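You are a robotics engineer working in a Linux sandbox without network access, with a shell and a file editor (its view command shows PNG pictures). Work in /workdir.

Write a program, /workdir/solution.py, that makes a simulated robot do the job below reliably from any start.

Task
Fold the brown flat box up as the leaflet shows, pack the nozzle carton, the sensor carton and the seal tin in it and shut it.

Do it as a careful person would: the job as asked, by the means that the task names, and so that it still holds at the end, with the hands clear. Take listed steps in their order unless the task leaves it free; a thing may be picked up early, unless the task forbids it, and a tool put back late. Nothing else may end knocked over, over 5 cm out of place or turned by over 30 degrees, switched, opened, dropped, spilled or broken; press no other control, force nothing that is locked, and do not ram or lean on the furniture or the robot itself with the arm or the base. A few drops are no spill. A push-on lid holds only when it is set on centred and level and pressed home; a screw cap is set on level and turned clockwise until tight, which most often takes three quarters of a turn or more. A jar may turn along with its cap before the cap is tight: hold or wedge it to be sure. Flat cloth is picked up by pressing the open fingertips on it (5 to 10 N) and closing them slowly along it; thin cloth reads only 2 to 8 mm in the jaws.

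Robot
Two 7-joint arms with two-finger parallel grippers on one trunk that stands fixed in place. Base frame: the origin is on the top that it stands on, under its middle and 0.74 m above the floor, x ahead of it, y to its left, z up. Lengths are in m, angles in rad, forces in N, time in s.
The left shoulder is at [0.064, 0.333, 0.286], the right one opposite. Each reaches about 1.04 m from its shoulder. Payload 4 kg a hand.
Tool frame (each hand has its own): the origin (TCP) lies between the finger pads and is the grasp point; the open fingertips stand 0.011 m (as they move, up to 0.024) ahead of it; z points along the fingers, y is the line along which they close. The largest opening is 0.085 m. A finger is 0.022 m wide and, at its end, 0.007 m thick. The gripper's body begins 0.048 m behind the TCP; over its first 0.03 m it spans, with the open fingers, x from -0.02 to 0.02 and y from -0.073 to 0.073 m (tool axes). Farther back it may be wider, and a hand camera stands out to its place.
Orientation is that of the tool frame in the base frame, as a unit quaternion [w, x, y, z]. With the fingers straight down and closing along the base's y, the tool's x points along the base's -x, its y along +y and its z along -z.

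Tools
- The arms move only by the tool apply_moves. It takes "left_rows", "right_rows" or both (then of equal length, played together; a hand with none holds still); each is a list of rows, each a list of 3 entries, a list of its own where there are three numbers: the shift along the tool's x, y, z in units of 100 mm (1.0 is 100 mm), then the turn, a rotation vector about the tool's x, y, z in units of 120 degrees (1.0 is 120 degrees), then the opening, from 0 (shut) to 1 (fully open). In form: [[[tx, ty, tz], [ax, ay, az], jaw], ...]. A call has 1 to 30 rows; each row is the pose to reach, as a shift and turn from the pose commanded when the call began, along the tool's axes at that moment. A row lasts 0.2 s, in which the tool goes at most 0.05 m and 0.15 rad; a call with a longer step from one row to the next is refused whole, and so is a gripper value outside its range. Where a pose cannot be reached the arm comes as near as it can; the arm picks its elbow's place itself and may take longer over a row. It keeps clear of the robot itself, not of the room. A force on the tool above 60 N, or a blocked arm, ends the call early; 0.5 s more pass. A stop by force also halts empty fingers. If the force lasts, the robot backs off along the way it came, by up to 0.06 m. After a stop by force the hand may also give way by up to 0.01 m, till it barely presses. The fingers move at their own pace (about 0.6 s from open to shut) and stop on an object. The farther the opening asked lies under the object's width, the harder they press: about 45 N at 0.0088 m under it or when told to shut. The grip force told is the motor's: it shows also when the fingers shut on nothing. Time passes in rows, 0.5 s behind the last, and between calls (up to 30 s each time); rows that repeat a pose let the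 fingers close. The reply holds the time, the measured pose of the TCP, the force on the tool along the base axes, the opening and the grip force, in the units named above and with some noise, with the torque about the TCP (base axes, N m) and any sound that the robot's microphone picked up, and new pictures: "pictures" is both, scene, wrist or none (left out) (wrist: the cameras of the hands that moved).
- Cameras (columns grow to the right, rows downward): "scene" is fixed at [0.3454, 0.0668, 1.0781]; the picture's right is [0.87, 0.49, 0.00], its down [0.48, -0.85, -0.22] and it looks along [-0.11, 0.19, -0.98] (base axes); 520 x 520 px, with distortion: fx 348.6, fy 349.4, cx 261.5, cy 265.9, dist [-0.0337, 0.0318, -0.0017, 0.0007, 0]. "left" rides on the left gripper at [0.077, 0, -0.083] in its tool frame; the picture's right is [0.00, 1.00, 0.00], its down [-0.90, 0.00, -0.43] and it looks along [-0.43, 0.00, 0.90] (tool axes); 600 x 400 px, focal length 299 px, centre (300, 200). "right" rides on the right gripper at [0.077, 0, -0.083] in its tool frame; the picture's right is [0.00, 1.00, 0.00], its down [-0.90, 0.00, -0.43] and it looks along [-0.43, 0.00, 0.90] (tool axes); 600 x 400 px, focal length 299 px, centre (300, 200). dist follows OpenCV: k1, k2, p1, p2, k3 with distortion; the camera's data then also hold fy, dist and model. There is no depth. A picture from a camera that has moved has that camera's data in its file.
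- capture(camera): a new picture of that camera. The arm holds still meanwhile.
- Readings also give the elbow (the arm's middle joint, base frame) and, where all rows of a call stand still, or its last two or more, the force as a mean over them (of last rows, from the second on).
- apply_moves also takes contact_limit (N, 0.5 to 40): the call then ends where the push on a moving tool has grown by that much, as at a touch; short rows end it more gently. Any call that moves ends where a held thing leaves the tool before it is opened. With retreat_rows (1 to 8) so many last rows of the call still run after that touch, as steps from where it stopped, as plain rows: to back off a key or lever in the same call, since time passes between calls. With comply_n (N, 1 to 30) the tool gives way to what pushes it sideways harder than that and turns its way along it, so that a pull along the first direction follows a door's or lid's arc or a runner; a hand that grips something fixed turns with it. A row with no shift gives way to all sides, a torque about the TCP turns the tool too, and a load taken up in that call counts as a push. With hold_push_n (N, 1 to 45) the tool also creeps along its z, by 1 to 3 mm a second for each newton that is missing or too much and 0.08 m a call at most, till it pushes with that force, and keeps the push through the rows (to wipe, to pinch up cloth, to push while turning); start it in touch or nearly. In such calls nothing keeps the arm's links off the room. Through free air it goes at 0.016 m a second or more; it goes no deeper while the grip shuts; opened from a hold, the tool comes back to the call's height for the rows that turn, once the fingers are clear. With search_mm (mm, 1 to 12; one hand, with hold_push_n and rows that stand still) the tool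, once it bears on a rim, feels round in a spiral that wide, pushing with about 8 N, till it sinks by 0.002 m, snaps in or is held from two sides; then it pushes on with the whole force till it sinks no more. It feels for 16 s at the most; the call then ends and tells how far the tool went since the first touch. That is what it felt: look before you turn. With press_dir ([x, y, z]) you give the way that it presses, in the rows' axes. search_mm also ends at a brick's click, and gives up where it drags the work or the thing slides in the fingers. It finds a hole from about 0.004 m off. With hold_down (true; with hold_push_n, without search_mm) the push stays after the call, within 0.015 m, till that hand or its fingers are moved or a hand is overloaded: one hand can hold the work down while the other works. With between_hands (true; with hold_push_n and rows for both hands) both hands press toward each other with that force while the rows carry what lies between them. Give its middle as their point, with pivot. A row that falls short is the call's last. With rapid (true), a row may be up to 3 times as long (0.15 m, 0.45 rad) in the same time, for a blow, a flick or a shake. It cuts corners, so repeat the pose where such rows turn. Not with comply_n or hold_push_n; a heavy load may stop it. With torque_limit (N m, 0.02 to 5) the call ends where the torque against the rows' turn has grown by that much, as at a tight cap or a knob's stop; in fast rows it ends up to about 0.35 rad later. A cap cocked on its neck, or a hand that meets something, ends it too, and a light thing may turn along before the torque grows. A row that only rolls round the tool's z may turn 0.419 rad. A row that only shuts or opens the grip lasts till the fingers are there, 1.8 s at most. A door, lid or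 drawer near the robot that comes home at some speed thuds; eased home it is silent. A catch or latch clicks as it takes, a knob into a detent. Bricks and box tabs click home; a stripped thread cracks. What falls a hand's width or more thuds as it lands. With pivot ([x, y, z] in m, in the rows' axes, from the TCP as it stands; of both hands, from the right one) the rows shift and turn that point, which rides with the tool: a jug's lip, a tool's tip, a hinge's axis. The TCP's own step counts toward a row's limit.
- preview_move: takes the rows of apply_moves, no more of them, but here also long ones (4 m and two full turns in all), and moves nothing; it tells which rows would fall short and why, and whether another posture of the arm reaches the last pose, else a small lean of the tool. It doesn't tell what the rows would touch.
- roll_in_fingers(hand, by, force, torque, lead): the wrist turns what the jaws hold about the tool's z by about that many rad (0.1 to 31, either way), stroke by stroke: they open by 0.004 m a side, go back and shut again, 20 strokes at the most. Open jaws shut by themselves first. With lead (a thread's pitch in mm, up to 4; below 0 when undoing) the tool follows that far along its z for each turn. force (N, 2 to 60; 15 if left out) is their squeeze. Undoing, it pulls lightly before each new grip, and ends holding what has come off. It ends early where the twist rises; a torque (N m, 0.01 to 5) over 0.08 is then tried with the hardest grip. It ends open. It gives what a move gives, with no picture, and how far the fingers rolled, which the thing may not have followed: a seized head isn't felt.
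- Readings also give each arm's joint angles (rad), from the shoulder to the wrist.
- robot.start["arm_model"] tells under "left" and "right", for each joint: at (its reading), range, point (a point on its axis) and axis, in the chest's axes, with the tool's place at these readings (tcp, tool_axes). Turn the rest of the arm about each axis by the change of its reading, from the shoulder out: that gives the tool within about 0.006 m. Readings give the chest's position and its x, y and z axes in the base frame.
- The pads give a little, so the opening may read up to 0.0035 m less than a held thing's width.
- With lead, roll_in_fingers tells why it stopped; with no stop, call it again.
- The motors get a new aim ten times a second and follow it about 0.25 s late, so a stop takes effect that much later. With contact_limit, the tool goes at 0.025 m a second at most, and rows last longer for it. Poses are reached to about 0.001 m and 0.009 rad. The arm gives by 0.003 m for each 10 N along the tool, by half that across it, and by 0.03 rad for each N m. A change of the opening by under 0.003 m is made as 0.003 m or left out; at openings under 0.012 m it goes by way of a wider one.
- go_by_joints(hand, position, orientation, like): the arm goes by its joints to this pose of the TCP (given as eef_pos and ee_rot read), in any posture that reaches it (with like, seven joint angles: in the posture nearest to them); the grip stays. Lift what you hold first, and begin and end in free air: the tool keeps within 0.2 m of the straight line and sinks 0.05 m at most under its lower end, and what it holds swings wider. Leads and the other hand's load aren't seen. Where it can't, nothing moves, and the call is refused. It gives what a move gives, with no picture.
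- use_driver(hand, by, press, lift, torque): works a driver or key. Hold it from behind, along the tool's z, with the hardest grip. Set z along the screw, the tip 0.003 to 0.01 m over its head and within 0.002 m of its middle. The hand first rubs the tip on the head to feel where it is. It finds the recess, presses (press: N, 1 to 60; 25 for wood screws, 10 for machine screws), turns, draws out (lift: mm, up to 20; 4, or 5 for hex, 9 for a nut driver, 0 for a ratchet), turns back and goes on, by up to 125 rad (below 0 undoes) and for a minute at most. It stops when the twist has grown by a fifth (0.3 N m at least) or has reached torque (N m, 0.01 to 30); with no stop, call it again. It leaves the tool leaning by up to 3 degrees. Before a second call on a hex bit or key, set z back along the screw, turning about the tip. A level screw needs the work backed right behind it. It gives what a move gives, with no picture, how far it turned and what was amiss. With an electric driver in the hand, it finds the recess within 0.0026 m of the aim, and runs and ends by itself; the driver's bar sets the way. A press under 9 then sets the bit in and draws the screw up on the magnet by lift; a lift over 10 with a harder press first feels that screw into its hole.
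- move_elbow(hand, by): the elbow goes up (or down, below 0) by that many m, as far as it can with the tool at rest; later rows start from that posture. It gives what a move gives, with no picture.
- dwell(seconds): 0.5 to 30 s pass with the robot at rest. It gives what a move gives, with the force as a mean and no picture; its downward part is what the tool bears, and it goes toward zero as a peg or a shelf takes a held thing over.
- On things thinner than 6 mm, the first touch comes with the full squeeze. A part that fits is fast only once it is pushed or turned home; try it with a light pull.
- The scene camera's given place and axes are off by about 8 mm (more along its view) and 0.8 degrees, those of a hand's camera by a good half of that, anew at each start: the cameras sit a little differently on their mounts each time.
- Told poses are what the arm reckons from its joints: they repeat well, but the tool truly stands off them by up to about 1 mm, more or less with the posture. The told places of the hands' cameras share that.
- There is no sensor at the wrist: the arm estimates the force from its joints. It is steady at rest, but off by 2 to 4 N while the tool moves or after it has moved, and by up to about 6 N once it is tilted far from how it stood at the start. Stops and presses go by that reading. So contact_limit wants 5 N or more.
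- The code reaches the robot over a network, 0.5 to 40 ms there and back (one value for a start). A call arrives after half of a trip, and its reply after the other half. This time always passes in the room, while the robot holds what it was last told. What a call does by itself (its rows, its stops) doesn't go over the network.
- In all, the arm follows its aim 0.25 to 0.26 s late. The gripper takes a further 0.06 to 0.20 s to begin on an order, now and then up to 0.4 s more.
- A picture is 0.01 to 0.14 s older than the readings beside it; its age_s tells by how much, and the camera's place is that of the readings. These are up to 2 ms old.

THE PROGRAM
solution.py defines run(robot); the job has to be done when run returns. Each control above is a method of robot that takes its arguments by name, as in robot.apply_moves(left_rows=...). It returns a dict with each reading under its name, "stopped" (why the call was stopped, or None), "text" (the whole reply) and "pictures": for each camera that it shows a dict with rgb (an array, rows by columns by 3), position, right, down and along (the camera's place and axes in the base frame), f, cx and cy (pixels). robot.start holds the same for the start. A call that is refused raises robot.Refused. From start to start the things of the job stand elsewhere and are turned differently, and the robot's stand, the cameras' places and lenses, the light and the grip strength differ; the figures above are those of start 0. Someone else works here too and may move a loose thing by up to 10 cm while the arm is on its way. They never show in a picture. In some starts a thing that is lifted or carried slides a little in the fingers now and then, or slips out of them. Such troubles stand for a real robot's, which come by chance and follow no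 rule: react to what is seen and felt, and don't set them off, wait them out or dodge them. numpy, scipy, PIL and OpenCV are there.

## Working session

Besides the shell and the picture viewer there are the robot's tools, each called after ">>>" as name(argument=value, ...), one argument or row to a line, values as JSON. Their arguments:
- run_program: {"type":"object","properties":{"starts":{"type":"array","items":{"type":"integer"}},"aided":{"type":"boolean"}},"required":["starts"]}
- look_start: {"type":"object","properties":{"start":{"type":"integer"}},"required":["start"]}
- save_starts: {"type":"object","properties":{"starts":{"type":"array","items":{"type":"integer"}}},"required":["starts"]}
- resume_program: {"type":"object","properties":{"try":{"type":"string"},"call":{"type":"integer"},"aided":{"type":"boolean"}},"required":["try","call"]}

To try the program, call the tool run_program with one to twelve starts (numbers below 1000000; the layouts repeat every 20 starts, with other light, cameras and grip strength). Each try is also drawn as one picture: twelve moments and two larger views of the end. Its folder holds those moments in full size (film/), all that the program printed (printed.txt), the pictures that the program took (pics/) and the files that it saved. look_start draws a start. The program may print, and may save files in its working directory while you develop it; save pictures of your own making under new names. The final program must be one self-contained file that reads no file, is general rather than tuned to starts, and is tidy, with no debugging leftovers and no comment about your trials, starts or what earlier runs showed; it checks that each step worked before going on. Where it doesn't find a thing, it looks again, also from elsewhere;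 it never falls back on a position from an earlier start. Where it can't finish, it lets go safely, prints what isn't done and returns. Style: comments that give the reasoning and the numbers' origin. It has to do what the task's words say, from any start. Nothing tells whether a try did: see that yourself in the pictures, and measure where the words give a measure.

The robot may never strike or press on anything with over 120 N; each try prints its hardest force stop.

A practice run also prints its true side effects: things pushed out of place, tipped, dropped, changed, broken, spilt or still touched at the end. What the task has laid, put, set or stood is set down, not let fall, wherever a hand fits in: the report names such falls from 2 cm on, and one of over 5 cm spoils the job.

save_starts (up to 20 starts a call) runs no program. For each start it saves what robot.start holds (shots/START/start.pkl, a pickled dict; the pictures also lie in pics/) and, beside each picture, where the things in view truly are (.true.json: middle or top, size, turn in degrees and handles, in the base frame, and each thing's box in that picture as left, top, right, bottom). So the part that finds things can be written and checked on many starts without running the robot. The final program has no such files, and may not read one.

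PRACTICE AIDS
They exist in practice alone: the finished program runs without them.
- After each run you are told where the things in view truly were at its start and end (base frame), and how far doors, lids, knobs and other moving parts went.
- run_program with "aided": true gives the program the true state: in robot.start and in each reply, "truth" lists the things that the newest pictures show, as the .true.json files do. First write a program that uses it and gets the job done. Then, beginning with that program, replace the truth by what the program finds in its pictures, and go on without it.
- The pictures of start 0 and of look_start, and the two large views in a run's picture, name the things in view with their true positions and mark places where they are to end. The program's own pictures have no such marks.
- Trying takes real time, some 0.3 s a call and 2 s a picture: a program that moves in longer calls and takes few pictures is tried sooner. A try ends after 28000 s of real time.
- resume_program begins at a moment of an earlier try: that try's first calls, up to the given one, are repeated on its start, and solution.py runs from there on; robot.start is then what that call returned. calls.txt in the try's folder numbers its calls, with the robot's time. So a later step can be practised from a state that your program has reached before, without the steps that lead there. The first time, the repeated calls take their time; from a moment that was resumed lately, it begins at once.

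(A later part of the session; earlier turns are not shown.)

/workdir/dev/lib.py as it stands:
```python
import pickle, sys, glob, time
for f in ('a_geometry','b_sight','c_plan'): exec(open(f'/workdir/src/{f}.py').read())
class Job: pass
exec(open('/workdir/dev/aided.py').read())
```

>>> run_program(
  starts=[2,3,15,11,0,5],
  aided=true,
)

```text
start 2: the program ran to its end; ended at 702 s after 357 calls; force stops 2, the hardest at 66 N; side effects: none; picture: runs/057_start2/film.png
truly, at the start (base frame, m): brown flat box middle [0.218, -0.082, 0.002], turned -4.0 degrees; nozzle carton middle [0.22, -0.401, 0.01], turned 21.0 degrees; brown flat box inside top [0.218, -0.08, 0.003], turned -4.0 degrees; seal tin middle [0.001, -0.168, 0.01], turned 114.0 degrees; brown flat box right front ear middle [0.321, -0.198, 0.002], turned to -0.0 degrees (shut 90.0, open 0.0); brown flat box right back ear middle [0.337, 0.015, 0.002], turned to 0.0 degrees (shut 90.0, open 0.0); brown flat box right lid wing middle [0.335, 0.12, 0.002], turned to 0.0 degrees (shut 90.0, open 0.0); brown flat box right side middle [0.329, -0.091, 0.002], turned to 0.0 degrees (shut 90.0, open 0.0); brown flat box inner wall middle [0.206, -0.243, 0.002], turned to 0.0 degrees (shut 90.0, open 0.0); brown flat box wall top middle [0.208, -0.216, 0.002], turned to -0.0 degrees (shut 90.0, open 0.0); brown flat box front wall middle [0.21, -0.188, 0.002], turned to -0.0 degrees (shut 90.0, open 0.0); brown flat box back wall middle [0.227, 0.024, 0.002], turned to -0.0 degrees (shut 90.0, open 0.0); brown flat box lid middle [0.234, 0.125, 0.002], turned to 0.0 degrees (shut 90.0, open 0.0)
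truly, at the end (base frame, m): brown flat box middle [0.263, -0.034, 0.002], turned -6.0 degrees; nozzle carton middle [0.22, -0.401, 0.01], turned 21.0 degrees; brown flat box inside top [0.263, -0.033, 0.003], turned -6.0 degrees; sensor carton middle [0.19, 0.428, 0.01], turned -68.0 degrees; seal tin middle [0.001, -0.168, 0.01], turned 114.0 degrees; brown flat box right back ear middle [0.329, 0.034, 0.026], turned to 97.0 degrees (shut 90.0, open 0.0); brown flat box left back ear middle [0.213, 0.047, 0.025], turned to 96.1 degrees (shut 90.0, open 0.0); brown flat box lid middle [0.286, 0.172, 0.002], turned to 0.0 degrees (shut 90.0, open 0.0); brown flat box inner wall middle [0.251, -0.139, 0.062], turned to 4.9 degrees (shut 90.0, open 0.0); brown flat box back wall middle [0.274, 0.071, 0.002], turned to -0.0 degrees (shut 90.0, open 0.0); brown flat box right lid wing middle [0.386, 0.164, 0.002], turned to 0.0 degrees (shut 90.0, open 0.0); brown flat box wall top middle [0.249, -0.151, 0.037], turned to 69.8 degrees (shut 90.0, open 0.0); brown flat box left lid wing middle [0.186, 0.186, 0.002], turned to 0.3 degrees (shut 90.0, open 0.0); brown flat box lid flap middle [0.296, 0.267, 0.002], turned to 0.1 degrees (shut 90.0, open 0.0); brown flat box right front ear middle [0.31, -0.119, 0.026], turned to 88.0 degrees (shut 90.0, open 0.0); brown flat box right side middle [0.348, -0.044, 0.026], turned to 91.0 degrees (shut 90.0, open 0.0)
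truly, parts that move: brown flat box right front ear turns from 90 (shut) to 0 (open) degrees: -0 at the start, -78.9 to 164.8 on the way, 88 at the end; brown flat box right back ear turns from 90 (shut) to 0 (open) degrees: 0 at the start, -78.8 to 166.7 on the way, 97 at the end; brown flat box right lid wing turns from 90 (shut) to 0 (open) degrees: 0 at the start, 0 to 0 on the way, 0 at the end; brown flat box right side turns from 90 (shut) to 0 (open) degrees: 0 at the start, 0 to 161.1 on the way, 91 at the end; brown flat box inner wall turns from 90 (shut) to 0 (open) degrees: 0 at the start, -4 to 79 on the way, 4.9 at the end; brown flat box wall top turns from 90 (shut) to 0 (open) degrees: -0 at the start, -0.2 to 115.4 on the way, 69.8 at the end; brown flat box front wall turns from 90 (shut) to 0 (open) degrees: -0 at the start, -0.6 to 88.7 on the way, 41.4 at the end; brown flat box back wall turns from 90 (shut) to 0 (open) degrees: -0 at the start, -0.6 to 0.2 on the way, -0 at the end
survey t=83 [217. -83. 356.] ['nozzle carton', 'sensor carton', 'seal tin']
#72 slide[275 -75 356]   moved [10. -1.  3.]
#106 side+(r14) s+=82 fe+=-44 be+=-44 
#128 side-(l7) s-=8  moved [ 7.  1. -1.]
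#155 side-(l8) s-=83 fe-=-43 be-=-43  moved [4. 1. 0.]
#182 fear+(r20) s+=92 fe+=97 
#209 bear+(l18) s+=89 be+=97 
#231 bear-(l18) s-=91 be-=96 
#259 fear-(r16) fe-=96 
#277 slide[260 -50 353]  
#294 front(r9) front=23 
#313 inner(r14) front=50 top=50 inner=44 fe+=89 fe-=89 
   !! #321 stopped in row 3 (right hand): the force on the tool passed its limit at 63 N (the readings are from after the stop); the commande
Looking again: stopped in row 3 (right hand): the force on the tool passed its limit at 63 N (the readings are from after the stop); the commanded pose is now the measured one.
#330 inner(r16) top=69 inner=5 fe+=86  moved [ 1. 12.  1.]
   !! #338 stopped in row 5 (right hand): the force on the tool passed its limit at 66 N (the readings are from after the stop); the commande
Looking again: stopped in row 5 (right hand): the force on the tool passed its limit at 66 N (the readings are from after the stop); the commanded pose is now the measured one.
#347 inner(r16) front=41  moved [1. 5. 0.]
Looking again: the holding hand did not come down on the card.
#357 inner(r16)  
GAVE UP 4 tries at the inner failed [['inner'], ['seat'], ['wing+', 'wing-', 'flap'], ['nozzle carton'], ['sensor carton'], ['seal tin'], ['back'], ['lid']]

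start 3: the program ran to its end; ended at 834 s after 442 calls; force stops 2, the hardest at 64 N; side effects: none; picture: runs/057_start3/film.png
truly, at the start (base frame, m): brown flat box middle [0.183, -0.046, 0.002], turned 158.0 degrees; nozzle carton middle [0.003, 0.117, 0.01], turned -75.0 degrees; brown flat box inside top [0.182, -0.048, 0.003], turned 158.0 degrees; sensor carton middle [0.129, -0.553, 0.01], turned -160.0 degrees; seal tin middle [0.143, 0.219, 0.01], turned 8.0 degrees; leaflet middle [0.498, -0.177, 0.133], turned -91.0 degrees; brown flat box left front ear middle [0.326, 0.011, 0.002], turned to -0.0 degrees (shut 90.0, open 0.0); brown flat box left side middle [0.285, -0.088, 0.002], turned to 0.0 degrees (shut 90.0, open 0.0); brown flat box left lid wing middle [0.196, -0.279, 0.002], turned to 0.0 degrees (shut 90.0, open 0.0)
truly, at the end (base frame, m): brown flat box middle [0.224, -0.042, 0.002], turned 173.0 degrees; nozzle carton middle [0.003, 0.117, 0.01], turned -75.0 degrees; brown flat box inside top [0.224, -0.044, 0.003], turned 173.0 degrees; sensor carton middle [0.129, -0.553, 0.01], turned -160.0 degrees; seal tin middle [0.143, 0.219, 0.01], turned 8.0 degrees; brown flat box left back ear middle [0.275, -0.124, 0.027], turned to 96.5 degrees (shut 90.0, open 0.0); brown flat box right back ear middle [0.157, -0.109, 0.025], turned to 96.7 degrees (shut 90.0, open 0.0); brown flat box back wall middle [0.211, -0.147, 0.002], turned to -0.0 degrees (shut 90.0, open 0.0); brown flat box lid middle [0.199, -0.248, 0.002], turned to -0.0 degrees (shut 90.0, open 0.0); brown flat box left side middle [0.311, -0.052, 0.026], turned to 87.2 degrees (shut 90.0, open 0.0); brown flat box left lid wing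 middle [0.299, -0.263, 0.002], turned to 0.5 degrees (shut 90.0, open 0.0); brown flat box right side middle [0.139, -0.031, 0.026], turned to 91.6 degrees (shut 90.0, open 0.0); brown flat box inner wall middle [0.238, 0.066, 0.063], turned to 3.9 degrees (shut 90.0, open 0.0); leaflet middle [0.498, -0.177, 0.133], turned -91.0 degrees; brown flat box right lid wing middle [0.099, -0.238, 0.002], turned to 0.2 degrees (shut 90.0, open 0.0); brown flat box wall top middle [0.239, 0.075, 0.037], turned to 66.0 degrees (shut 90.0, open 0.0)
truly, parts that move: brown flat box left front ear turns from 90 (shut) to 0 (open) degrees: -0 at the start, -77.7 to 165 on the way, 83.2 at the end; brown flat box left side turns from 90 (shut) to 0 (open) degrees: 0 at the start, 0 to 160.6 on the way, 87.2 at the end; brown flat box left lid wing turns from 90 (shut) to 0 (open) degrees: 0 at the start, 0 to 0.5 on the way, 0.5 at the end; brown flat box left back ear turns from 90 (shut) to 0 (open) degrees: 0 at the start, -77.7 to 166.2 on the way, 96.5 at the end; brown flat box inner wall turns from 90 (shut) to 0 (open) degrees: 0 at the start, 0 to 65.8 on the way, 3.9 at the end; brown flat box wall top turns from 90 (shut) to 0 (open) degrees: -0 at the start, -0.2 to 107.7 on the way, 66 at the end; brown flat box front wall turns from 90 (shut) to 0 (open) degrees: -0 at the start, -3.1 to 88.8 on the way, 40.4 at the end; brown flat box right front ear turns from 90 (shut) to 0 (open) degrees: -0 at the start, -76.8 to 164.6 on the way, 88.6 at the end
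survey t=81 [183. -47. 158.] ['nozzle carton', 'sensor carton', 'seal tin']
#93 side-(r15) s-=83 fe-=-43 be-=-43 
#114 slide[275  25 166] s-=90 
#136 side+(l15) s+=7  moved [ 4.  1. -0.]
#169 side+(r13) s+=83 fe+=-43 be+=-43 
#194 bear+(r20) s+=88 be+=97 
#215 fear+(l16) fe+=97 
#242 fear-(l12) s-=94 fe-=10 
#261 upright s-=90 
#285 fear-(l13) fe-=97 
#304 slide[230 -25 173]  
#332 bear-(r20) be-=97 
#353 front(l9) front=24 
#376 inner(l15) front=50 top=54 inner=36 fe+=89 s-=92 fe-=89 
   !! #385 stopped in row 3 (left hand): the force on the tool passed its limit at 64 N (the readings are from after the stop); the commanded
Looking again: stopped in row 3 (left hand): the force on the tool passed its limit at 64 N (the readings are from after the stop); the commanded pose is now the measured one.
#398 inner(l18) front=39 top=64 inner=4  moved [-1. -8. -0.]
   !! #409 stopped in row 6 (left hand): the force on the tool passed its limit at 62 N (the readings are from after the stop); the commanded
Looking again: stopped in row 6 (left hand): the force on the tool passed its limit at 62 N (the readings are from after the stop); the commanded pose is now the measured one.
#423 inner(l16) s-=87 fe-=83  moved [ -2. -12.  -0.]
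Looking again: the holding hand did not come down on the card.
#442 inner(l17)  
GAVE UP 4 tries at the inner failed [['inner'], ['seat'], ['wing+', 'wing-', 'flap'], ['nozzle carton'], ['sensor carton'], ['seal tin'], ['back'], ['lid']]

start 15: the program ran to its end; ended at 821 s after 416 calls; force stops 1, the hardest at 60 N; side effects: none; picture: runs/057_start15/film.png
truly, at the start (base frame, m): brown flat box middle [0.229, 0.128, 0.002], turned 8.0 degrees; nozzle carton middle [0.269, -0.164, 0.01], turned 43.0 degrees; brown flat box inside top [0.229, 0.13, 0.003], turned 8.0 degrees; sensor carton middle [0.024, 0.596, 0.01], turned 103.0 degrees; seal tin middle [0.124, -0.073, 0.01], turned 8.0 degrees; brown flat box right lid wing middle [0.299, 0.351, 0.002], turned to 0.0 degrees (shut 90.0, open 0.0); brown flat box right front ear middle [0.354, 0.038, 0.002], turned to -0.0 degrees (shut 90.0, open 0.0); brown flat box lid flap middle [0.186, 0.429, 0.002], turned to 0.0 degrees (shut 90.0, open 0.0); brown flat box wall top middle [0.248, -0.005, 0.002], turned to -0.0 degrees (shut 90.0, open 0.0); brown flat box right back ear middle [0.324, 0.249, 0.002], turned to 0.0 degrees (shut 90.0, open 0.0); brown flat box inner wall middle [0.252, -0.032, 0.002], turned to 0.0 degrees (shut 90.0, open 0.0); brown flat box front wall middle [0.244, 0.023, 0.002], turned to -0.0 degrees (shut 90.0, open 0.0); brown flat box right side middle [0.339, 0.144, 0.002], turned to 0.0 degrees (shut 90.0, open 0.0); brown flat box lid middle [0.199, 0.333, 0.002], turned to 0.0 degrees (shut 90.0, open 0.0); brown flat box back wall middle [0.214, 0.233, 0.002], turned to -0.0 degrees (shut 90.0, open 0.0); brown flat box left front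 ear middle [0.134, 0.006, 0.002], turned to -0.0 degrees (shut 90.0, open 0.0)
truly, at the end (base frame, m): brown flat box middle [0.271, 0.118, 0.002], turned -36.0 degrees; nozzle carton middle [0.269, -0.164, 0.01], turned 43.0 degrees; brown flat box inside top [0.272, 0.12, 0.003], turned -36.0 degrees; sensor carton middle [0.024, 0.596, 0.01], turned 103.0 degrees; seal tin middle [0.124, -0.073, 0.01], turned 8.0 degrees; brown flat box inner wall middle [0.203, 0.025, 0.049], turned to 8.0 degrees (shut 90.0, open 0.0); brown flat box left front ear middle [0.179, 0.088, 0.025], turned to 88.4 degrees (shut 90.0, open 0.0); brown flat box left side middle [0.202, 0.169, 0.026], turned to 91.7 degrees (shut 90.0, open 0.0); brown flat box right front ear middle [0.271, 0.021, 0.025], turned to 88.4 degrees (shut 90.0, open 0.0); brown flat box right side middle [0.341, 0.068, 0.026], turned to 91.7 degrees (shut 90.0, open 0.0); brown flat box left back ear middle [0.269, 0.214, 0.025], turned to 95.3 degrees (shut 90.0, open 0.0); brown flat box wall top middle [0.197, 0.016, 0.023], turned to 82.6 degrees (shut 90.0, open 0.0); brown flat box right back ear middle [0.364, 0.146, 0.025], turned to 93.2 degrees (shut 90.0, open 0.0); brown flat box front wall middle [0.21, 0.034, 0.011], turned to 21.7 degrees (shut 90.0, open 0.0); brown flat box back wall middle [0.334, 0.204, 0.002], turned to -0.0 degrees (shut 90.0, open 0.0); brown flat box lid middle [0.394, 0.286, 0.002], turned to 0.0 degrees (shut 90.0, open 0.0)
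truly, parts that move: brown flat box right lid wing turns from 90 (shut) to 0 (open) degrees: 0 at the start, 0 to 0.5 on the way, 0.5 at the end; brown flat box right front ear turns from 90 (shut) to 0 (open) degrees: -0 at the start, -78.3 to 164.2 on the way, 88.4 at the end; brown flat box lid flap turns from 90 (shut) to 0 (open) degrees: 0 at the start, 0 to 0 on the way, 0 at the end; brown flat box wall top turns from 90 (shut) to 0 (open) degrees: -0 at the start, -0 to 143.5 on the way, 82.6 at the end; brown flat box right back ear turns from 90 (shut) to 0 (open) degrees: 0 at the start, -78.3 to 161.7 on the way, 93.2 at the end; brown flat box inner wall turns from 90 (shut) to 0 (open) degrees: 0 at the start, -37.1 to 131 on the way, 8 at the end; brown flat box front wall turns from 90 (shut) to 0 (open) degrees: -0 at the start, -0.4 to 90.7 on the way, 21.7 at the end; brown flat box right side turns from 90 (shut) to 0 (open) degrees: 0 at the start, 0 to 160.8 on the way, 91.7 at the end
survey t=78 [228. 126.   8.] ['nozzle carton', 'sensor carton', 'seal tin']
#87 side+(l16) s+=12 
#116 side+(l15) s+=84 fe+=-43 be+=-43 
#145 side-(r9) s-=83 fe-=-42 be-=-43 
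#170 bear+(l18) be+=94 
#202 fear+(r12) fe+=96 
   !! #213 right hand : row 11 (row 11: the arm would meet the robot's body; short by 0.006 m a
Looking again: the right hand did not reach its pose.
#223 fear-(r9) fe-=-39 
#246 fear-(r5) s-=94 fe-=2  moved [6. 0. 2.]
#260 upright s-=90 
#275 slide[260 100 -35]  
#297 fear-(r18) s-=87 fe-=94 
#320 bear-(l6) s-=90 be-=96 
#337 front(r9) front=23 
  ITEM off sensor carton [ 2. -4. -7.] 2
#357 inner(r10) front=46 top=11 inner=39 
#378 inner(r20) front=52 top=30 inner=72 fe+=89 fe-=89 
#398 inner(r20) front=18 top=82 inner=8  moved [10. 15.  1.]
   !! #406 stopped in row 13 (right hand): the force on the tool passed its limit at 60 N (the readings are from after the stop); the command
Looking again: stopped in row 13 (right hand): the force on the tool passed its limit at 60 N (the readings are from after the stop); the commanded pose is now the measured one.
#416 inner(r20) front=22 
GAVE UP 4 tries at the inner failed [['inner'], ['seat'], ['wing+', 'wing-', 'flap'], ['nozzle carton'], ['sensor carton'], ['seal tin'], ['back'], ['lid']]

start 11: the program ran to its end; ended at 1479 s after 998 calls; force stops 0; side effects: none; picture: runs/057_start11/film.png
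truly, at the start (base frame, m): brown flat box middle [0.035, 0.154, 0.002], turned -5.0 degrees; nozzle carton middle [0.051, -0.226, 0.01], turned -27.0 degrees; brown flat box inside top [0.035, 0.155, 0.003], turned -5.0 degrees; sensor carton middle [-0.014, 0.645, 0.01], turned -22.0 degrees; seal tin middle [0.103, -0.123, 0.01], turned 84.0 degrees; brown flat box right front ear middle [0.137, 0.037, 0.002], turned to -0.0 degrees (shut 90.0, open 0.0); brown flat box right side middle [0.146, 0.144, 0.002], turned to 0.0 degrees (shut 90.0, open 0.0); brown flat box right lid wing middle [0.154, 0.355, 0.002], turned to 0.0 degrees (shut 90.0, open 0.0)
truly, at the end (base frame, m): brown flat box middle [0.035, 0.154, 0.002], turned -5.0 degrees; nozzle carton middle [0.051, -0.226, 0.01], turned -27.0 degrees; brown flat box inside top [0.035, 0.155, 0.003], turned -5.0 degrees; sensor carton middle [-0.014, 0.645, 0.01], turned -22.0 degrees; seal tin middle [0.103, -0.123, 0.01], turned 84.0 degrees; leaflet middle [-0.29, 0.164, 0.133], turned 107.0 degrees; brown flat box left back ear middle [-0.066, 0.269, 0.002], turned to 0.0 degrees (shut 90.0, open 0.0); brown flat box left side middle [-0.075, 0.163, 0.002], turned to 0.0 degrees (shut 90.0, open 0.0); brown flat box left lid wing middle [-0.047, 0.372, 0.002], turned to 0.0 degrees (shut 90.0, open 0.0); brown flat box back wall middle [0.045, 0.26, 0.002], turned to -0.0 degrees (shut 90.0, open 0.0); brown flat box lid middle [0.053, 0.36, 0.002], turned to 0.0 degrees (shut 90.0, open 0.0); brown flat box left front ear middle [-0.085, 0.056, 0.002], turned to -0.0 degrees (shut 90.0, open 0.0); brown flat box front wall middle [0.026, 0.048, 0.002], turned to -0.0 degrees (shut 90.0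, open 0.0); brown flat box right back ear middle [0.155, 0.249, 0.002], turned to 0.0 degrees (shut 90.0, open 0.0); brown flat box wall top middle [0.024, 0.02, 0.002], turned to -0.0 degrees (shut 90.0, open 0.0); brown flat box lid flap middle [0.062, 0.456, 0.002], turned to 0.0 degrees (shut 90.0, open 0.0)
truly, parts that move: brown flat box right front ear turns from 90 (shut) to 0 (open) degrees: -0 at the start, -0 to -0 on the way, -0 at the end; brown flat box right side turns from 90 (shut) to 0 (open) degrees: 0 at the start, 0 to 0 on the way, 0 at the end; brown flat box right lid wing turns from 90 (shut) to 0 (open) degrees: 0 at the start, 0 to 0 on the way, 0 at the end; brown flat box lid flap turns from 90 (shut) to 0 (open) degrees: 0 at the start, 0 to 0 on the way, 0 at the end; brown flat box right back ear turns from 90 (shut) to 0 (open) degrees: 0 at the start, 0 to 0 on the way, 0 at the end; brown flat box lid turns from 90 (shut) to 0 (open) degrees: 0 at the start, 0 to 0 on the way, 0 at the end; brown flat box front wall turns from 90 (shut) to 0 (open) degrees: -0 at the start, -0 to -0 on the way, -0 at the end; brown flat box wall top turns from 90 (shut) to 0 (open) degrees: -0 at the start, -0 to -0 on the way, -0 at the end
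 did not reach its pose.
   !! #127 left hand : row 6 (row 6: joint 1, 7 at its end (1 is at the shoulder); short by 0.0
Looking again: the left hand did not reach its pose.
   !! #190 left hand : row 6 (row 6: joint 1, 7 at its end (1 is at the shoulder); short by 0.0
Looking again: the left hand did not reach its pose.
   !! #251 left hand : row 6 (row 6: joint 1, 7 at its end (1 is at the shoulder); short by 0.0
Looking again: the left hand did not reach its pose.
   !! #313 left hand : row 6 (row 6: joint 1, 7 at its end (1 is at the shoulder); short by 0.0
Looking again: the left hand did not reach its pose.
   !! #375 left hand : row 6 (row 6: joint 1, 7 at its end (1 is at the shoulder); short by 0.0
Looking again: the left hand did not reach its pose.
   !! #437 left hand : row 6 (row 6: joint 1, 7 at its end (1 is at the shoulder); short by 0.0
Looking again: the left hand did not reach its pose.
   !! #499 left hand : row 6 (row 6: joint 1, 7 at its end (1 is at the shoulder); short by 0.0
Looking again: the left hand did not reach its pose.
   !! #562 left hand : row 6 (row 6: joint 1, 7 at its end (1 is at the shoulder); short by 0.0
Looking again: the left hand did not reach its pose.
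   !! #625 left hand : row 6 (row 6: joint 1, 7 at its end (1 is at the shoulder); short by 0.0
Looking again: the left hand did not reach its pose.
   !! #687 left hand : row 6 (row 6: joint 1, 7 at its end (1 is at the shoulder); short by 0.0
Looking again: the left hand did not reach its pose.
   !! #748 left hand : row 6 (row 6: joint 1, 7 at its end (1 is at the shoulder); short by 0.0
Looking again: the left hand did not reach its pose.
   !! #811 left hand : row 6 (row 6: joint 1, 7 at its end (1 is at the shoulder); short by 0.0
Looking again: the left hand did not reach its pose.
   !! #872 left hand : row 6 (row 6: joint 1, 7 at its end (1 is at the shoulder); short by 0.0
Looking again: the left hand did not reach its pose.
   !! #935 left hand : row 6 (row 6: joint 1, 7 at its end (1 is at the shoulder); short by 0.0
Looking again: the left hand did not reach its pose.
   !! #998 left hand : row 6 (row 6: joint 1, 7 at its end (1 is at the shoulder); short by 0.0
Looking again: the left hand did not reach its pose.
GAVE UP too much has gone wrong [['side+', 'side-'], ['front ear+', 'front ear-', 'back ear+', 'back ear-'], ['front'], ['inner'], ['seat'], ['wing+', 'wing-', 'flap'], ['nozzle carton'], ['sensor carton'], ['seal tin'], ['back'], ['lid']]

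start 0: the program ran to its end; ended at 824 s after 413 calls; force stops 1, the hardest at 65 N; side effects: none; picture: runs/057_start0/film.png
truly, at the start (base frame, m): brown flat box middle [0.106, 0.165, 0.002], turned 18.0 degrees; nozzle carton middle [0.138, -0.198, 0.01], turned -15.0 degrees; brown flat box inside top [0.105, 0.166, 0.003], turned 18.0 degrees; sensor carton middle [0.255, 0.532, 0.01], turned -88.0 degrees; seal tin middle [0.135, -0.084, 0.01], turned -75.0 degrees; brown flat box right front ear middle [0.245, 0.097, 0.002], turned to -0.0 degrees (shut 90.0, open 0.0); brown flat box inner wall middle [0.156, 0.011, 0.002], turned to 0.0 degrees (shut 90.0, open 0.0); brown flat box wall top middle [0.147, 0.037, 0.002], turned to -0.0 degrees (shut 90.0, open 0.0); brown flat box front wall middle [0.139, 0.064, 0.002], turned to -0.0 degrees (shut 90.0, open 0.0); brown flat box right side middle [0.211, 0.199, 0.002], turned to 0.0 degrees (shut 90.0, open 0.0); brown flat box right back ear middle [0.179, 0.3, 0.002], turned to 0.0 degrees (shut 90.0, open 0.0); brown flat box right lid wing middle [0.136, 0.396, 0.002], turned to 0.0 degrees (shut 90.0, open 0.0); brown flat box left front ear middle [0.034, 0.028, 0.002], turned to -0.0 degrees (shut 90.0, open 0.0)
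truly, at the end (base frame, m): brown flat box middle [0.23, 0.029, 0.002], turned -8.0 degrees; nozzle carton middle [0.138, -0.198, 0.01], turned -15.0 degrees; brown flat box inside top [0.23, 0.031, 0.003], turned -8.0 degrees; sensor carton middle [0.259, 0.551, 0.01], turned -96.0 degrees; seal tin middle [-0.081, -0.181, 0.01], turned 89.0 degrees; brown flat box right back ear middle [0.298, 0.097, 0.025], turned to 92.5 degrees (shut 90.0, open 0.0); brown flat box left back ear middle [0.182, 0.112, 0.025], turned to 95.7 degrees (shut 90.0, open 0.0); brown flat box lid middle [0.258, 0.234, 0.002], turned to -0.0 degrees (shut 90.0, open 0.0); brown flat box back wall middle [0.245, 0.134, 0.002], turned to -0.0 degrees (shut 90.0, open 0.0); brown flat box right lid wing middle [0.359, 0.224, 0.002], turned to 0.0 degrees (shut 90.0, open 0.0); brown flat box left lid wing middle [0.159, 0.251, 0.002], turned to 0.7 degrees (shut 90.0, open 0.0); brown flat box lid flap middle [0.271, 0.33, 0.002], turned to 0.6 degrees (shut 90.0, open 0.0); brown flat box inner wall middle [0.215, -0.079, 0.063], turned to 6.2 degrees (shut 90.0, open 0.0); brown flat box right side middle [0.315, 0.017, 0.026], turned to 91.6 degrees (shut 90.0, open 0.0); brown flat box left side middle [0.145, 0.041, 0.026], turned to 91.6 degrees (shut 90.0, open 0.0); brown flat box wall top middle [0.214, -0.088, 0.037], turned to 62.8 degrees (shut 90.0, open 0.0)
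truly, parts that move: brown flat box right front ear turns from 90 (shut) to 0 (open) degrees: -0 at the start, -78.4 to 164.8 on the way, 88.4 at the end; brown flat box inner wall turns from 90 (shut) to 0 (open) degrees: 0 at the start, -1.6 to 81.9 on the way, 6.2 at the end; brown flat box wall top turns from 90 (shut) to 0 (open) degrees: -0 at the start, -0 to 113.4 on the way, 62.8 at the end; brown flat box front wall turns from 90 (shut) to 0 (open) degrees: -0 at the start, -20.1 to 88.8 on the way, 40.8 at the end; brown flat box right side turns from 90 (shut) to 0 (open) degrees: 0 at the start, 0 to 160.9 on the way, 91.6 at the end; brown flat box right back ear turns from 90 (shut) to 0 (open) degrees: 0 at the start, -78.4 to 161 on the way, 92.5 at the end; brown flat box right lid wing turns from 90 (shut) to 0 (open) degrees: 0 at the start, 0 to 0 on the way, 0 at the end; brown flat box left front ear turns from 90 (shut) to 0 (open) degrees: -0 at the start, -75.9 to 164.8 on the way, 88.4 at the end
survey t=86 [107. 164.  18.] ['nozzle carton', 'sensor carton', 'seal tin']
#94 side+(l3) s+=14  moved [-5. -0. -1.]
#103 slide[200 150  17]   moved [ 5. 10.  4.]
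#132 side+(l8) s+=83 fe+=-43 be+=-43 
#148 slide[230 150   0] s+=90 
#178 side-(r14) s-=83 fe-=-42 be-=-42 
#202 bear+(l18) s+=87 be+=93 
#223 fear-(r16) front=-4 s-=86 fe-=56  moved [-5. 35. -7.]
#242 fear+(r15) fe+=96 
#262 fear-(r15) s-=91 fe-=97 
#302 slide[230  25  -7]  
#327 bear-(l14) be-=96 
#345 front(r9) front=23 
#365 inner(r13) front=46 top=42 inner=6 
#383 inner(r16) front=50 top=50 inner=46 fe+=89 fe-=89 
   !! #391 stopped in row 3 (right hand): the force on the tool passed its limit at 65 N (the readings are from after the stop); the commande
Looking again: stopped in row 3 (right hand): the force on the tool passed its limit at 65 N (the readings are from after the stop); the commanded pose is now the measured one.
#400 inner(r19) front=41 top=63 inner=6  moved [0. 6. 0.]
Looking again: the holding hand did not come down on the card.
#413 inner(r16)  
GAVE UP 4 tries at the inner failed [['inner'], ['seat'], ['wing+', 'wing-', 'flap'], ['nozzle carton'], ['sensor carton'], ['seal tin'], ['back'], ['lid']]

start 5: the program ran to its end; ended at 1033 s after 526 calls; force stops 2, the hardest at 60 N; side effects: none; picture: runs/057_start5/film.png
truly, at the start (base frame, m): brown flat box middle [0.085, 0.169, 0.002], turned -171.0 degrees; nozzle carton middle [0.32, 0.326, 0.01], turned 71.0 degrees; brown flat box inside top [0.086, 0.167, 0.003], turned -171.0 degrees; sensor carton middle [0.181, -0.236, 0.01], turned 10.0 degrees; leaflet middle [0.432, 0.002, 0.133], turned -108.0 degrees; brown flat box left lid wing middle [0.217, -0.024, 0.002], turned to 0.0 degrees (shut 90.0, open 0.0); brown flat box left back ear middle [0.211, 0.081, 0.002], turned to 0.0 degrees (shut 90.0, open 0.0); brown flat box left side middle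 [0.195, 0.186, 0.002], turned to 0.0 degrees (shut 90.0, open 0.0); brown flat box lid middle [0.117, -0.036, 0.002], turned to 0.0 degrees (shut 90.0, open 0.0); brown flat box back wall middle [0.101, 0.064, 0.002], turned to -0.0 degrees (shut 90.0, open 0.0); brown flat box lid flap middle [0.131, -0.131, 0.002], turned to 0.0 degrees (shut 90.0, open 0.0); brown flat box left front ear middle [0.179, 0.292, 0.002], turned to -0.0 degrees (shut 90.0, open 0.0)
truly, at the end (base frame, m): brown flat box middle [0.169, -0.027, 0.002], turned 174.0 degrees; nozzle carton middle [0.507, 0.322, 0.01], turned -178.0 degrees; brown flat box inside top [0.169, -0.029, 0.003], turned 174.0 degrees; sensor carton middle [0.407, 0.545, 0.01], turned 31.0 degrees; seal tin middle [0.166, 0.499, 0.01], turned -145.0 degrees; brown flat box inner wall middle [0.18, 0.076, 0.058], turned to 31.3 degrees (shut 90.0, open 0.0); brown flat box left side middle [0.254, -0.037, 0.026], turned to 91.2 degrees (shut 90.0, open 0.0); brown flat box left front ear middle [0.234, 0.042, 0.025], turned to 95.1 degrees (shut 90.0, open 0.0); brown flat box wall top middle [0.182, 0.091, 0.036], turned to 56.7 degrees (shut 90.0, open 0.0); brown flat box left back ear middle [0.219, -0.108, 0.026], turned to 96.8 degrees (shut 90.0, open 0.0); brown flat box front wall middle [0.18, 0.073, 0.017], turned to 39.1 degrees (shut 90.0, open 0.0); brown flat box right front ear middle [0.121, 0.056, 0.025], turned to 90.6 degrees (shut 90.0, open 0.0); leaflet middle [0.448, 0.002, 0.133], turned -104.0 degrees; brown flat box right side middle [0.083, -0.018, 0.026], turned to 91.3 degrees (shut 90.0, open 0.0); brown flat box right back ear middle [0.102, -0.097, 0.026], turned to 93.7 degrees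 (shut 90.0, open 0.0); brown flat box back wall middle [0.157, -0.133, 0.002], turned to -0.2 degrees (shut 90.0, open 0.0)
truly, parts that move: brown flat box left lid wing turns from 90 (shut) to 0 (open) degrees: 0 at the start, -0.4 to 0.4 on the way, 0.4 at the end; brown flat box left back ear turns from 90 (shut) to 0 (open) degrees: 0 at the start, -73.5 to 166.7 on the way, 96.8 at the end; brown flat box left side turns from 90 (shut) to 0 (open) degrees: 0 at the start, 0 to 160.7 on the way, 91.2 at the end; brown flat box lid turns from 90 (shut) to 0 (open) degrees: 0 at the start, -0.3 to 3.5 on the way, 0.2 at the end; brown flat box back wall turns from 90 (shut) to 0 (open) degrees: -0 at the start, -5.8 to 0.4 on the way, -0.2 at the end; brown flat box lid flap turns from 90 (shut) to 0 (open) degrees: 0 at the start, 0 to 1.2 on the way, 1 at the end; brown flat box left front ear turns from 90 (shut) to 0 (open) degrees: -0 at the start, -78 to 165.7 on the way, 95.1 at the end; brown flat box wall top turns from 90 (shut) to 0 (open) degrees: -0 at the start, -0.1 to 103.3 on the way, 56.7 at the end
survey t=80 [ 85. 169. 189.] ['nozzle carton', 'sensor carton', 'seal tin']
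#81 slide[125 125 189]   moved [ 5.  8. -2.]
#99 slide[140 150 186]   moved [ 4.  3. -2.]
#128 side-(l3) s-=83 fe-=-43 be-=-41 
#164 slide[215 175 166] s-=90 
#191 side+(r11) s+=8 
#219 side+(r11) s+=83 fe+=-40 be+=-37 
   !! #230 stopped in row 30 (left hand): the force on the tool passed its limit at 60 N (the readings are from after the stop); the commande
Looking again: stopped in row 30 (left hand): the force on the tool passed its limit at 60 N (the readings are from after the stop); the commanded pose is now the measured one.
#240 bear+(r15) back=-2 s+=94 be+=7  moved [24.  2.  4.]
#253 upright s+=90 
#279 bear+(r16) be+=94 
#296 slide[230 275 145]  
#318 bear-(r20) be-=97 
#345 fear-(l12) fe-=97 
#372 fear+(l5) fe+=96 
#413 slide[170 -25 173]  
#430 front(l8) front=23 
#453 inner(l9) front=50 top=55 inner=35 fe+=89 fe-=89 
#486 inner(l13) front=45 fe-=96 
   !! #495 stopped in row 1 (left hand): the force on the tool passed its limit at 60 N (the readings are from after the stop); the commanded
Looking again: stopped in row 1 (left hand): the force on the tool passed its limit at 60 N (the readings are from after the stop); the commanded pose is now the measured one.
#505 inner(l12) front=39 inner=31  moved [ 0. -5. -0.]
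Looking again: the holding hand did not come down on the card.
#526 inner(l12)  
GAVE UP 4 tries at the inner failed [['inner'], ['seat'], ['wing+', 'wing-', 'flap'], ['nozzle carton'], ['sensor carton'], ['seal tin'], ['back'], ['lid']]
```

```bash
cd /workdir; python3 dev/tr.py 057_start2 295 311 front top inner; python3 dev/tr.py 057_start3 355 372 front top inner; python3 dev/tr.py 057_start0 366 381 front top inner; ls runs/040*/; cat runs/040*/printed.txt | head -40; grep -n "def roll_strokes" -A42 src_old1/c_plan.py
```

```text
297 ap l tip[-24 69 2] give[0 0 8] F[-1 1 19] g62 el8 cam0 up(-0,-0)
298 ap l tip[-24 69 2] give[0 0 11] F[-2 2 26] g62 el7
301 ap r tip[0 -138 90] give[0 0 -1] F[0 -4 -2] g60 el20 cam0 up(20,0)
302 ap r tip[2 -74 25] give[2 3 4] F[-2 3 15] g19 el34
303 ap r tip[2 -75 25] give[2 3 4] F[-2 2 14] g18 el34
304 dw r tip[2 -75 26] give[1 3 4] F[-2 1 15] g18 el34
305 ap r tip[0 -78 112] give[0 0 -1] F[0 -1 -1] g35 el23
308 ap l tip[-24 70 53] give[0 0 0] F[0 -1 -1] g60 el7
357 ap r tip[-16 92 2] give[0 1 8] F[1 2 28] g61 el18 cam-135 up(0,0)
360 ap l tip[2 -139 89] give[2 -1 -1] F[0 -1 0] g60 el33 cam180 up(-10,0)
361 ap l tip[1 -74 26] give[1 3 7] F[3 4 18] g19 el42
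362 ap l tip[1 -74 26] give[1 3 7] F[3 3 18] g18 el43
363 dw l tip[1 -75 26] give[1 3 7] F[3 3 19] g18 el43
364 ap l tip[3 -79 111] give[3 -1 0] F[-1 1 0] g35 el34
367 ap r tip[-16 91 46] give[0 0 0] F[1 -3 1] g59 el27
368 ap l tip[-24 69 3] give[0 0 9] F[-1 0 3] g60 el15 cam-0 up(-0,0)
369 ap l tip[-24 69 3] give[0 -1 13] F[-2 1 15] g61 el14
372 ap r tip[40 -75 68] give[0 0 1] F[-3 -4 2] g60 el9 cam-0 up(10,0)
373 ap r tip[41 -74 23] give[1 4 3] F[-2 5 7] g19 el2
374 ap r tip[41 -75 24] give[1 2 4] F[-2 2 10] g18 el1
375 dw r tip[41 -76 24] give[1 2 4] F[-2 1 10] g17 el1
376 ap r tip[41 -79 112] give[1 -1 0] F[-1 -2 -2] g35 el9
calls.txt
film
film.png
pics
printed.txt
solution.py
[356] [ 0.2523 -0.0776 -0.0166] back_ear+=85 back_ear-=86 front=24 front_ear+=86 front_ear-=84 side+=86 side-=86
[359] fold inner right score 0.0158 margin 0.0200 lean [-0.17  0.   -0.98] [ 0.  0. -1.] hold [-0.024  0.07   0.011] at [ 0.043 -0.211  0.054]
[368]    hold force [-4.1  2.8 23.1] -1.4 give 0.0098
[376]   #9 [ 0.0426 -0.2218  0.1359] give [-0.7  0.3  0.3] [-1.  -0.9  0.6] 0.0605 front=? top=1 inner=1 front ear+=86 front ear-=84 side+=86 side-=86 
[379]   #11 [ 0.0429 -0.2219  0.038 ] give [-0.4  0.2  0.1] [-0.4  0.1  0.5] 0.0605 front=24 top=1 inner=1 front ear+=86 front ear-=84 side+=86 side-=86 
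[383]   #13 [ 0.0426 -0.2126  0.0546] give [-0.8 -1.3  0.3] [-1.2 -5.1 -0.7] 0.0605 front=34 top=2 inner=1 front ear+=86 front ear-=84 side+=86 side-=86 
[386]   #15 [ 0.0436 -0.2019  0.0695] give [ 0.3 -0.1  0.2] [ 1.1 -3.9 -0.4] 0.0605 front=41 top=3 inner=3 front ear+=86 front ear-=84 side+=86 side-=86 
[388]   #17 [ 0.0434 -0.1896  0.0829] give [0.1 0.3 0.4] [-1.3 -2.9 -1.7] 0.0605 front=48 top=5 inner=4 front ear+=86 front ear-=84 side+=86 side-=86 
[392]   #19 [ 0.0435 -0.1761  0.0937] give [ 0.2 -0.2  0.2] [ 0.5 -4.5 -1.4] 0.0605 front=56 top=6 inner=6 front ear+=86 front ear-=85 side+=86 side-=86 
[396]   #21 [ 0.0428 -0.1606  0.1016] give [-0.5 -0.3 -0.3] [ 0.5 -3.5 -0.6] 0.0605 front=64 top=7 inner=6 front ear+=86 front ear-=86 side+=86 side-=86 
[399]   #23 [ 0.0428 -0.144   0.1073] give [-0.5 -0.6 -0.3] [ 0.3 -2.9 -1.9] 0.0605 front=74 top=7 inner=6 front ear+=88 front ear-=88 side+=86 side-=86 
[402]   #25 [ 0.0429 -0.1276  0.11  ] give [-0.4 -0.8 -0.2] [ 0.  -4.3 -0.5] 0.0605 front=84 top=6 inner=6 front ear+=89 front ear-=89 side+=86 side-=86 
[406]   #27 [ 0.0433 -0.1132  0.1099] give [-0.  -1.4 -0.4] [ 0.  -4.5 -0.7] 0.0605 front=90 top=8 inner=7 front ear+=90 front ear-=90 side+=86 side-=86 
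[408]   #29 [ 0.0432 -0.1022  0.1071] give [-0.1 -0.9  0.2] [ 1.  -4.6  0.8] 0.0605 front=90 top=14 inner=12 front ear+=90 front ear-=90 side+=86 side-=86 
[412]   #31 [ 0.0432 -0.0894  0.1013] give [-0.1 -1.5  0.5] [ 0.2 -4.8  3. ] 0.0612 front=91 top=24 inner=13 front ear+=90 front ear-=91 side+=86 side-=86 
[415]   #33 [ 0.0433 -0.0781  0.0903] give [ 0.  -1.3  0.8] [ 0.1 -2.3  4.2] 0.0616 front=91 top=43 inner=13 front ear+=92 front ear-=92 side+=86 side-=86 
[417]   #35 [ 0.043  -0.0716  0.0797] give [-0.3 -0.3  1.4] [-0.8 -1.4  5.5] 0.0621 front=91 top=58 inner=13 front ear+=93 front ear-=93 side+=86 side-=86 
[420]   #37 [ 0.0443 -0.0679  0.0695] give [ 0.8 -0.4  1.5] [ 0.5 -0.5  5.2] 0.0559 front=90 top=78 inner=12 front ear+=94 front ear-=94 side+=88 side-=88 
[423]   #39 [ 0.0441 -0.0672  0.061 ] give [0.5 0.  1.8] [1.4 0.8 5.5] 0.0508 front=89 top=96 inner=12 front ear+=92 front ear-=92 side+=90 side-=90 
[426]   #41 [ 0.0442 -0.0668  0.0546] give [0.4 1.2 2.2] [0.5 2.4 8.3] 0.0432 front=89 top=98 inner=29 front ear+=91 front ear-=91 side+=90 side-=90 
[429]   #43 [ 0.0442 -0.0685  0.0487] give [0.2 0.9 0.7] [1.  1.3 2.7] 0.0345 front=88 top=97 inner=41 front ear+=90 front ear-=90 side+=90 side-=90 
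[432]   #45 [ 0.0442 -0.0703  0.0464] give [0.1 0.7 1.4] [-0.7  2.7  3.8] 0.0281 front=89 top=98 inner=49 front ear+=90 front ear-=90 side+=90 side-=90 
[435]   #47 [ 0.0446 -0.0727  0.0454] give [0.5 0.8 0.1] [-0.5  3.2  2.9] 0.0223 front=89 top=97 inner=59 front ear+=90 front ear-=90 side+=90 side-=90 
[438]   #49 [ 0.0445 -0.0741  0.0453] give [ 0.3  1.4 -0.2] [-1.3  6.2  0.5] 0.0205 front=89 top=96 inner=63 front ear+=90 front ear-=90 side+=90 side-=90 
[441]   #51 [ 0.0445 -0.0752  0.0457] give [0.3 2.3 0.2] [-1.7  6.8  0.1] 0.0196 front=89 top=93 inner=68 front ear+=90 front ear-=90 side+=90 side-=90 
[444]   #53 [ 0.0445 -0.0793  0.0474] give [ 0.3 -1.1  1.9] [-0.7  1.1  5.6] 0.0115 front=90 top=70 inner=106 front ear+=90 front ear-=90 side+=90 side-=90 
[448]   #55 [ 0.0445 -0.0803  0.0476] give [ 0.2 -2.1  2.1] [-0.7 -1.6  7.6] 0.0092 front=90 top=72 inner=108 front ear+=90 front ear-=90 side+=90 side-=90 
[452]   #57 [ 0.0444 -0.0804  0.0476] give [ 0.1 -2.2  2.1] [-0.7 -0.1 -1.2] 0.0352 front=90 top=77 inner=102 front ear+=90 front ear-=90 side+=90 side-=90 
[455]   #59 [ 0.0438 -0.0794  0.1254] give [-0.4 -1.1 -0.1] [-1.3 -0.5 -1.9] 0.0352 front=90 top=78 inner=101 front ear+=90 front ear-=90 side+=90 side-=90 
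[466]    !! #62 stopped in row 3 (left hand): the held thing left the tool; the commanded pose is now the measured one
[470]    look #65 t=456 [ 0.2526 -0.0794 -0.0183] back_ear+=85 back_ear-=86 front=90 front_ear+=90 front_ear-=90 inner=100 side+=90 side-=90 top=79 
86:def roll_strokes(front, top, inner):
87-    """One finger stands the front wall up and lays the inner wall over the ears; then both pinch it home.
88-
89-    All creases yield at about the same torque. The front wall's has the longest lever and folds
90-    first, as long as the finger rises faster than the far edge; then the wall top's, till it lies
91-    on the ears; then the inner wall's."""
92-    top, inner = max(top, 7), max(inner, 6)
93-    states = [(f, top, inner) for f in np.linspace(front - 12, 90, 9)]
94-    bends = [b for b in (30, 50, 70, 85, 100, 115, 130, 142, 152) if b > top + inner]
95-    states += [(90, min(b - max(inner, 12), 97), max(b - 97, inner, 12)) for b in bends]
96-    track = []
97-    for state in states:
98-        slope = sum(state)
99-        y, z = on_inner_wall(*state, np.interp(slope, [120, 180, 181], [0.033, 0.042, 0.035]))
100-        if slope < 90:
101-            y, z = on_inner_wall(*state, WALL) - [0, 0.016]
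102-        # Past the level it is the pad that pushes, no longer the finger's back; the outer finger closes in.
103-        pad = y - FINGER * (slope <= 180)
104-        track.append((pad, z, 0.06 if slope < 185 else pad + 0.083 + np.interp(slope, [190, 240], [0.012, 0.002]), 0.006))
105-    (pad, z, gap, _), (_, low, _, _) = track[0], track[-1]
106-    track = [(pad - 0.004, 0.115, gap, 0.045), (pad - 0.004, z, gap, 0.02)] + track[1:]
107-    track += [(-0.0845 + gap, low, gap, 0.003) for gap in (0.022, 0.018, 0.014)]
108-    strokes = []
109-    for spot, camera, lean in product((0, -0.04, 0.04), (X, -X), (0, 10, -10, 20, -20)):
110-        R = downward(camera, lean)
111-        ways = [(np.array([spot, pad - gap / 2, z + PAD * abs(R[2, 0])]) - tip(gap) * R[:, 2], gap, step)
112-                for pad, z, gap, step in track]
113-        pinch = ways[-1][0] * [1, 0, 1] - Y * 0.0782
114-        ways += [(pinch, 0.0, 0.003), (pinch, 0.0, 0.003), (pinch, 0.035, 0.003), (pinch + Z * 0.08, 0.035, 0.02)]
115-        strokes.append(Stroke(ways, R, 0.0003 * abs(lean) + 0.03 * abs(spot)))
116-    return strokes
117-
118-
119-def ear_strokes(name, until):
120-    """The inner finger walks the ear round and crimps it against the side wall, which the outer finger backs."""
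121-    side, outward = SIGN[name[-1]] * X, PANELS[name].outward
122-    crease = side * 0.0865 + outward * 0.078 + Z * 0.022
123-    strokes = []
124-    for camera, lean_x, lean_y in product((Y, -Y), (0, 12, -12, 22, -22), (0, 10, -10, 18, -18)):
125-        R = downward(camera, lean_x, lean_y)
126-        across = R[:, 1] * np.sign(R[:, 1] @ side)
127-        # The corners of a pad, at the finger's end and level with the wall's upper edge.
128-        pad = np.array([x * R[:, 0] - up * R[:, 2] for x, up in product((-PAD, PAD), (0, 0.027))])
```

```bash
cd /workdir; echo s0 roll; python3 dev/tr.py 057_start0 346 362; echo s15 roll;  python3 dev/tr.py 057_start15 338 354; echo s0 ear; python3 dev/tr.py 057_start0 203 220; echo s5 ear; python3 dev/tr.py 057_start5 220 232; echo s3 ear; python3 dev/tr.py 057_start3 216 238;  echo s15 ear; python3 dev/tr.py 057_start15 224 243; echo s2 lift; python3 dev/tr.py 057_start2 107 124; grep -n "#64\|#65 " runs/057_start11/printed.txt; sed -n 55,66p runs/057_start11/calls.txt | cut -c1-200
```

```text
s0 roll
348 ap l tip[-23 69 2] give[0 0 8] F[-3 1 23] g62 el18 cam-0 up(-0,0)
349 ap l tip[-23 69 2] give[0 0 10] F[-4 1 26] g62 el18
352 ap r tip[38 -139 93] give[-2 -1 1] F[-3 -6 2] g61 el11 cam0 up(20,-0)
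353 ap r tip[40 -80 35] give[-1 -2 11] F[-3 -8 28] g47 el12
354 ap r tip[40 -80 35] give[-1 -2 11] F[-3 -8 28] g47 el11
355 dw r tip[40 -81 35] give[-1 -2 11] F[-2 -9 28] g47 el11
356 ap r tip[39 -78 97] give[0 0 0] F[-2 -2 -3] g36 el12
357 ap r tip[40 -78 114] give[0 0 0] F[-2 -2 -2] g35 el12
s15 roll
340 ap l tip[-23 81 2] give[1 -1 8] F[-3 1 24] g63 el8 cam-0 up(-0,-0)
341 ap l tip[-23 81 2] give[1 -1 10] F[-4 2 33] g63 el9
344 ap r tip[-41 -138 90] give[-1 -1 2] F[1 -6 3] g62 el4 cam0 up(0,-0)
345 ap r tip[-42 -79 32] give[-2 -1 6] F[-1 -8 13] g72 el5
346 ap r tip[-42 -80 32] give[-2 -1 6] F[-1 -8 12] g72 el5
347 dw r tip[-42 -80 32] give[-2 -1 6] F[-1 -8 12] g72 el5
348 ap r tip[-41 -78 72] give[0 0 0] F[-1 -5 1] g37 el7
349 ap r tip[-41 -79 109] give[-1 -1 -2] F[1 -3 0] g36 el8
s0 ear
206 ap l tip[48 156 4] give[-1 0 8] F[-3 0 23] g62 el27 cam-45 up(8,-8)
207 ap l tip[48 156 4] give[-1 0 9] F[-4 1 27] g62 el28
210 ap r tip[-73 -100 26] give[-3 -24 3] F[-9 -31 18] g49 el4 cam88 up(-0,2)
211 ap r tip[-78 -43 22] give[2 -1 0] F[-1 -4 0] g16 el1
212 dw r tip[-80 -42 22] give[0 -1 0] F[-2 -4 0] g16 el1
213 ap r tip[-133 -88 82] give[0 0 0] F[-2 0 -1] g14 el0
216 ap l tip[48 155 46] give[0 0 0] F[-1 0 -2] g60 el27
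s5 ear
225 ap l tip[-39 -180 4] give[0 0 5] F[-1 0 20] g62 el50 cam90 up(0,-24)
226 ap l tip[-39 -180 4] give[0 0 9] F[-1 0 32] g64 el51
230 ap r tip[76 102 24] give[0 0 0] F[2 3 2] g48 el12 cam-91 up(1,-0)
231 ap r tip[75 103 26] give[-1 1 -1] F[3 5 3] g60 el12
s3 ear
221 ap r tip[24 76 2] give[0 -1 8] F[0 0 22] g62 el7 cam0 up(0,0)
222 ap r tip[24 76 2] give[0 -1 11] F[0 1 29] g62 el6
227 ap l tip[-74 -87 29] give[0 -1 2] F[-1 -1 3] g60 el59 cam90 up(10,-12)
228 ap l tip[-82 -43 25] give[0 -1 1] F[-1 0 0] g20 el49
229 dw l tip[-83 -42 25] give[-1 -1 1] F[0 -1 0] g20 el48
230 ap l tip[-138 -84 84] give[0 -1 1] F[-1 2 1] g14 el68
233 ap r tip[24 77 23] give[0 0 0] F[-2 -2 0] g57 el8
s15 ear
227 ap l tip[48 157 4] give[0 1 7] F[-2 3 25] g62 el15 cam-45 up(8,-8)
228 ap l tip[48 157 4] give[0 1 9] F[-2 5 30] g63 el15
231 ap r tip[-70 -85 24] give[0 0 1] F[-4 -3 2] g54 el5 cam90 up(0,12)
232 ap r tip[-79 -41 23] give[0 0 1] F[-1 -4 4] g17 el7
233 dw r tip[-79 -41 23] give[0 0 1] F[-1 -3 3] g17 el6
234 ap r tip[-133 -88 83] give[0 0 1] F[-1 -3 0] g14 el10
237 ap l tip[49 156 46] give[0 0 0] F[0 -1 3] g60 el15
s2 lift
111 ap r tip[17 -43 5] give[1 0 8] F[-2 -1 20] g62 el32 cam-45 up(8,-8)
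112 ap r tip[17 -43 4] give[1 0 11] F[-2 -1 29] g62 el31
115 ap l tip[-143 1 1] give[-8 1 2] F[-15 1 6] g0 el37 cam-1 up(1,20)
116 ap l tip[-108 0 37] give[-1 0 0] F[0 -1 0] g0 el44
117 ap l tip[-62 0 16] give[0 0 0] F[1 0 -1] g0 el56
118 dw l tip[-62 0 16] give[-1 0 0] F[1 0 -1] g0 el56
119 ap l tip[-153 1 73] give[0 1 0] F[1 0 -1] g0 el30
122 ap r tip[17 -43 46] give[0 0 0] F[0 -1 -2] g60 el20
1:   !! #65 left hand : row 6 (row 6: joint 1, 7 at its end (1 is at the shoulder); short by 0.0
55 71.9 s apply_moves
56 71.9 s capture
57 73.7 s apply_moves
58 74.8 s apply_moves
59 74.8 s capture
60 78.6 s apply_moves
61 82.5 s apply_moves
62 83.3 s move_elbow
63 87.0 s apply_moves
64 88.1 s move_elbow
65 90.0 s apply_moves
66 92.0 s apply_moves
```

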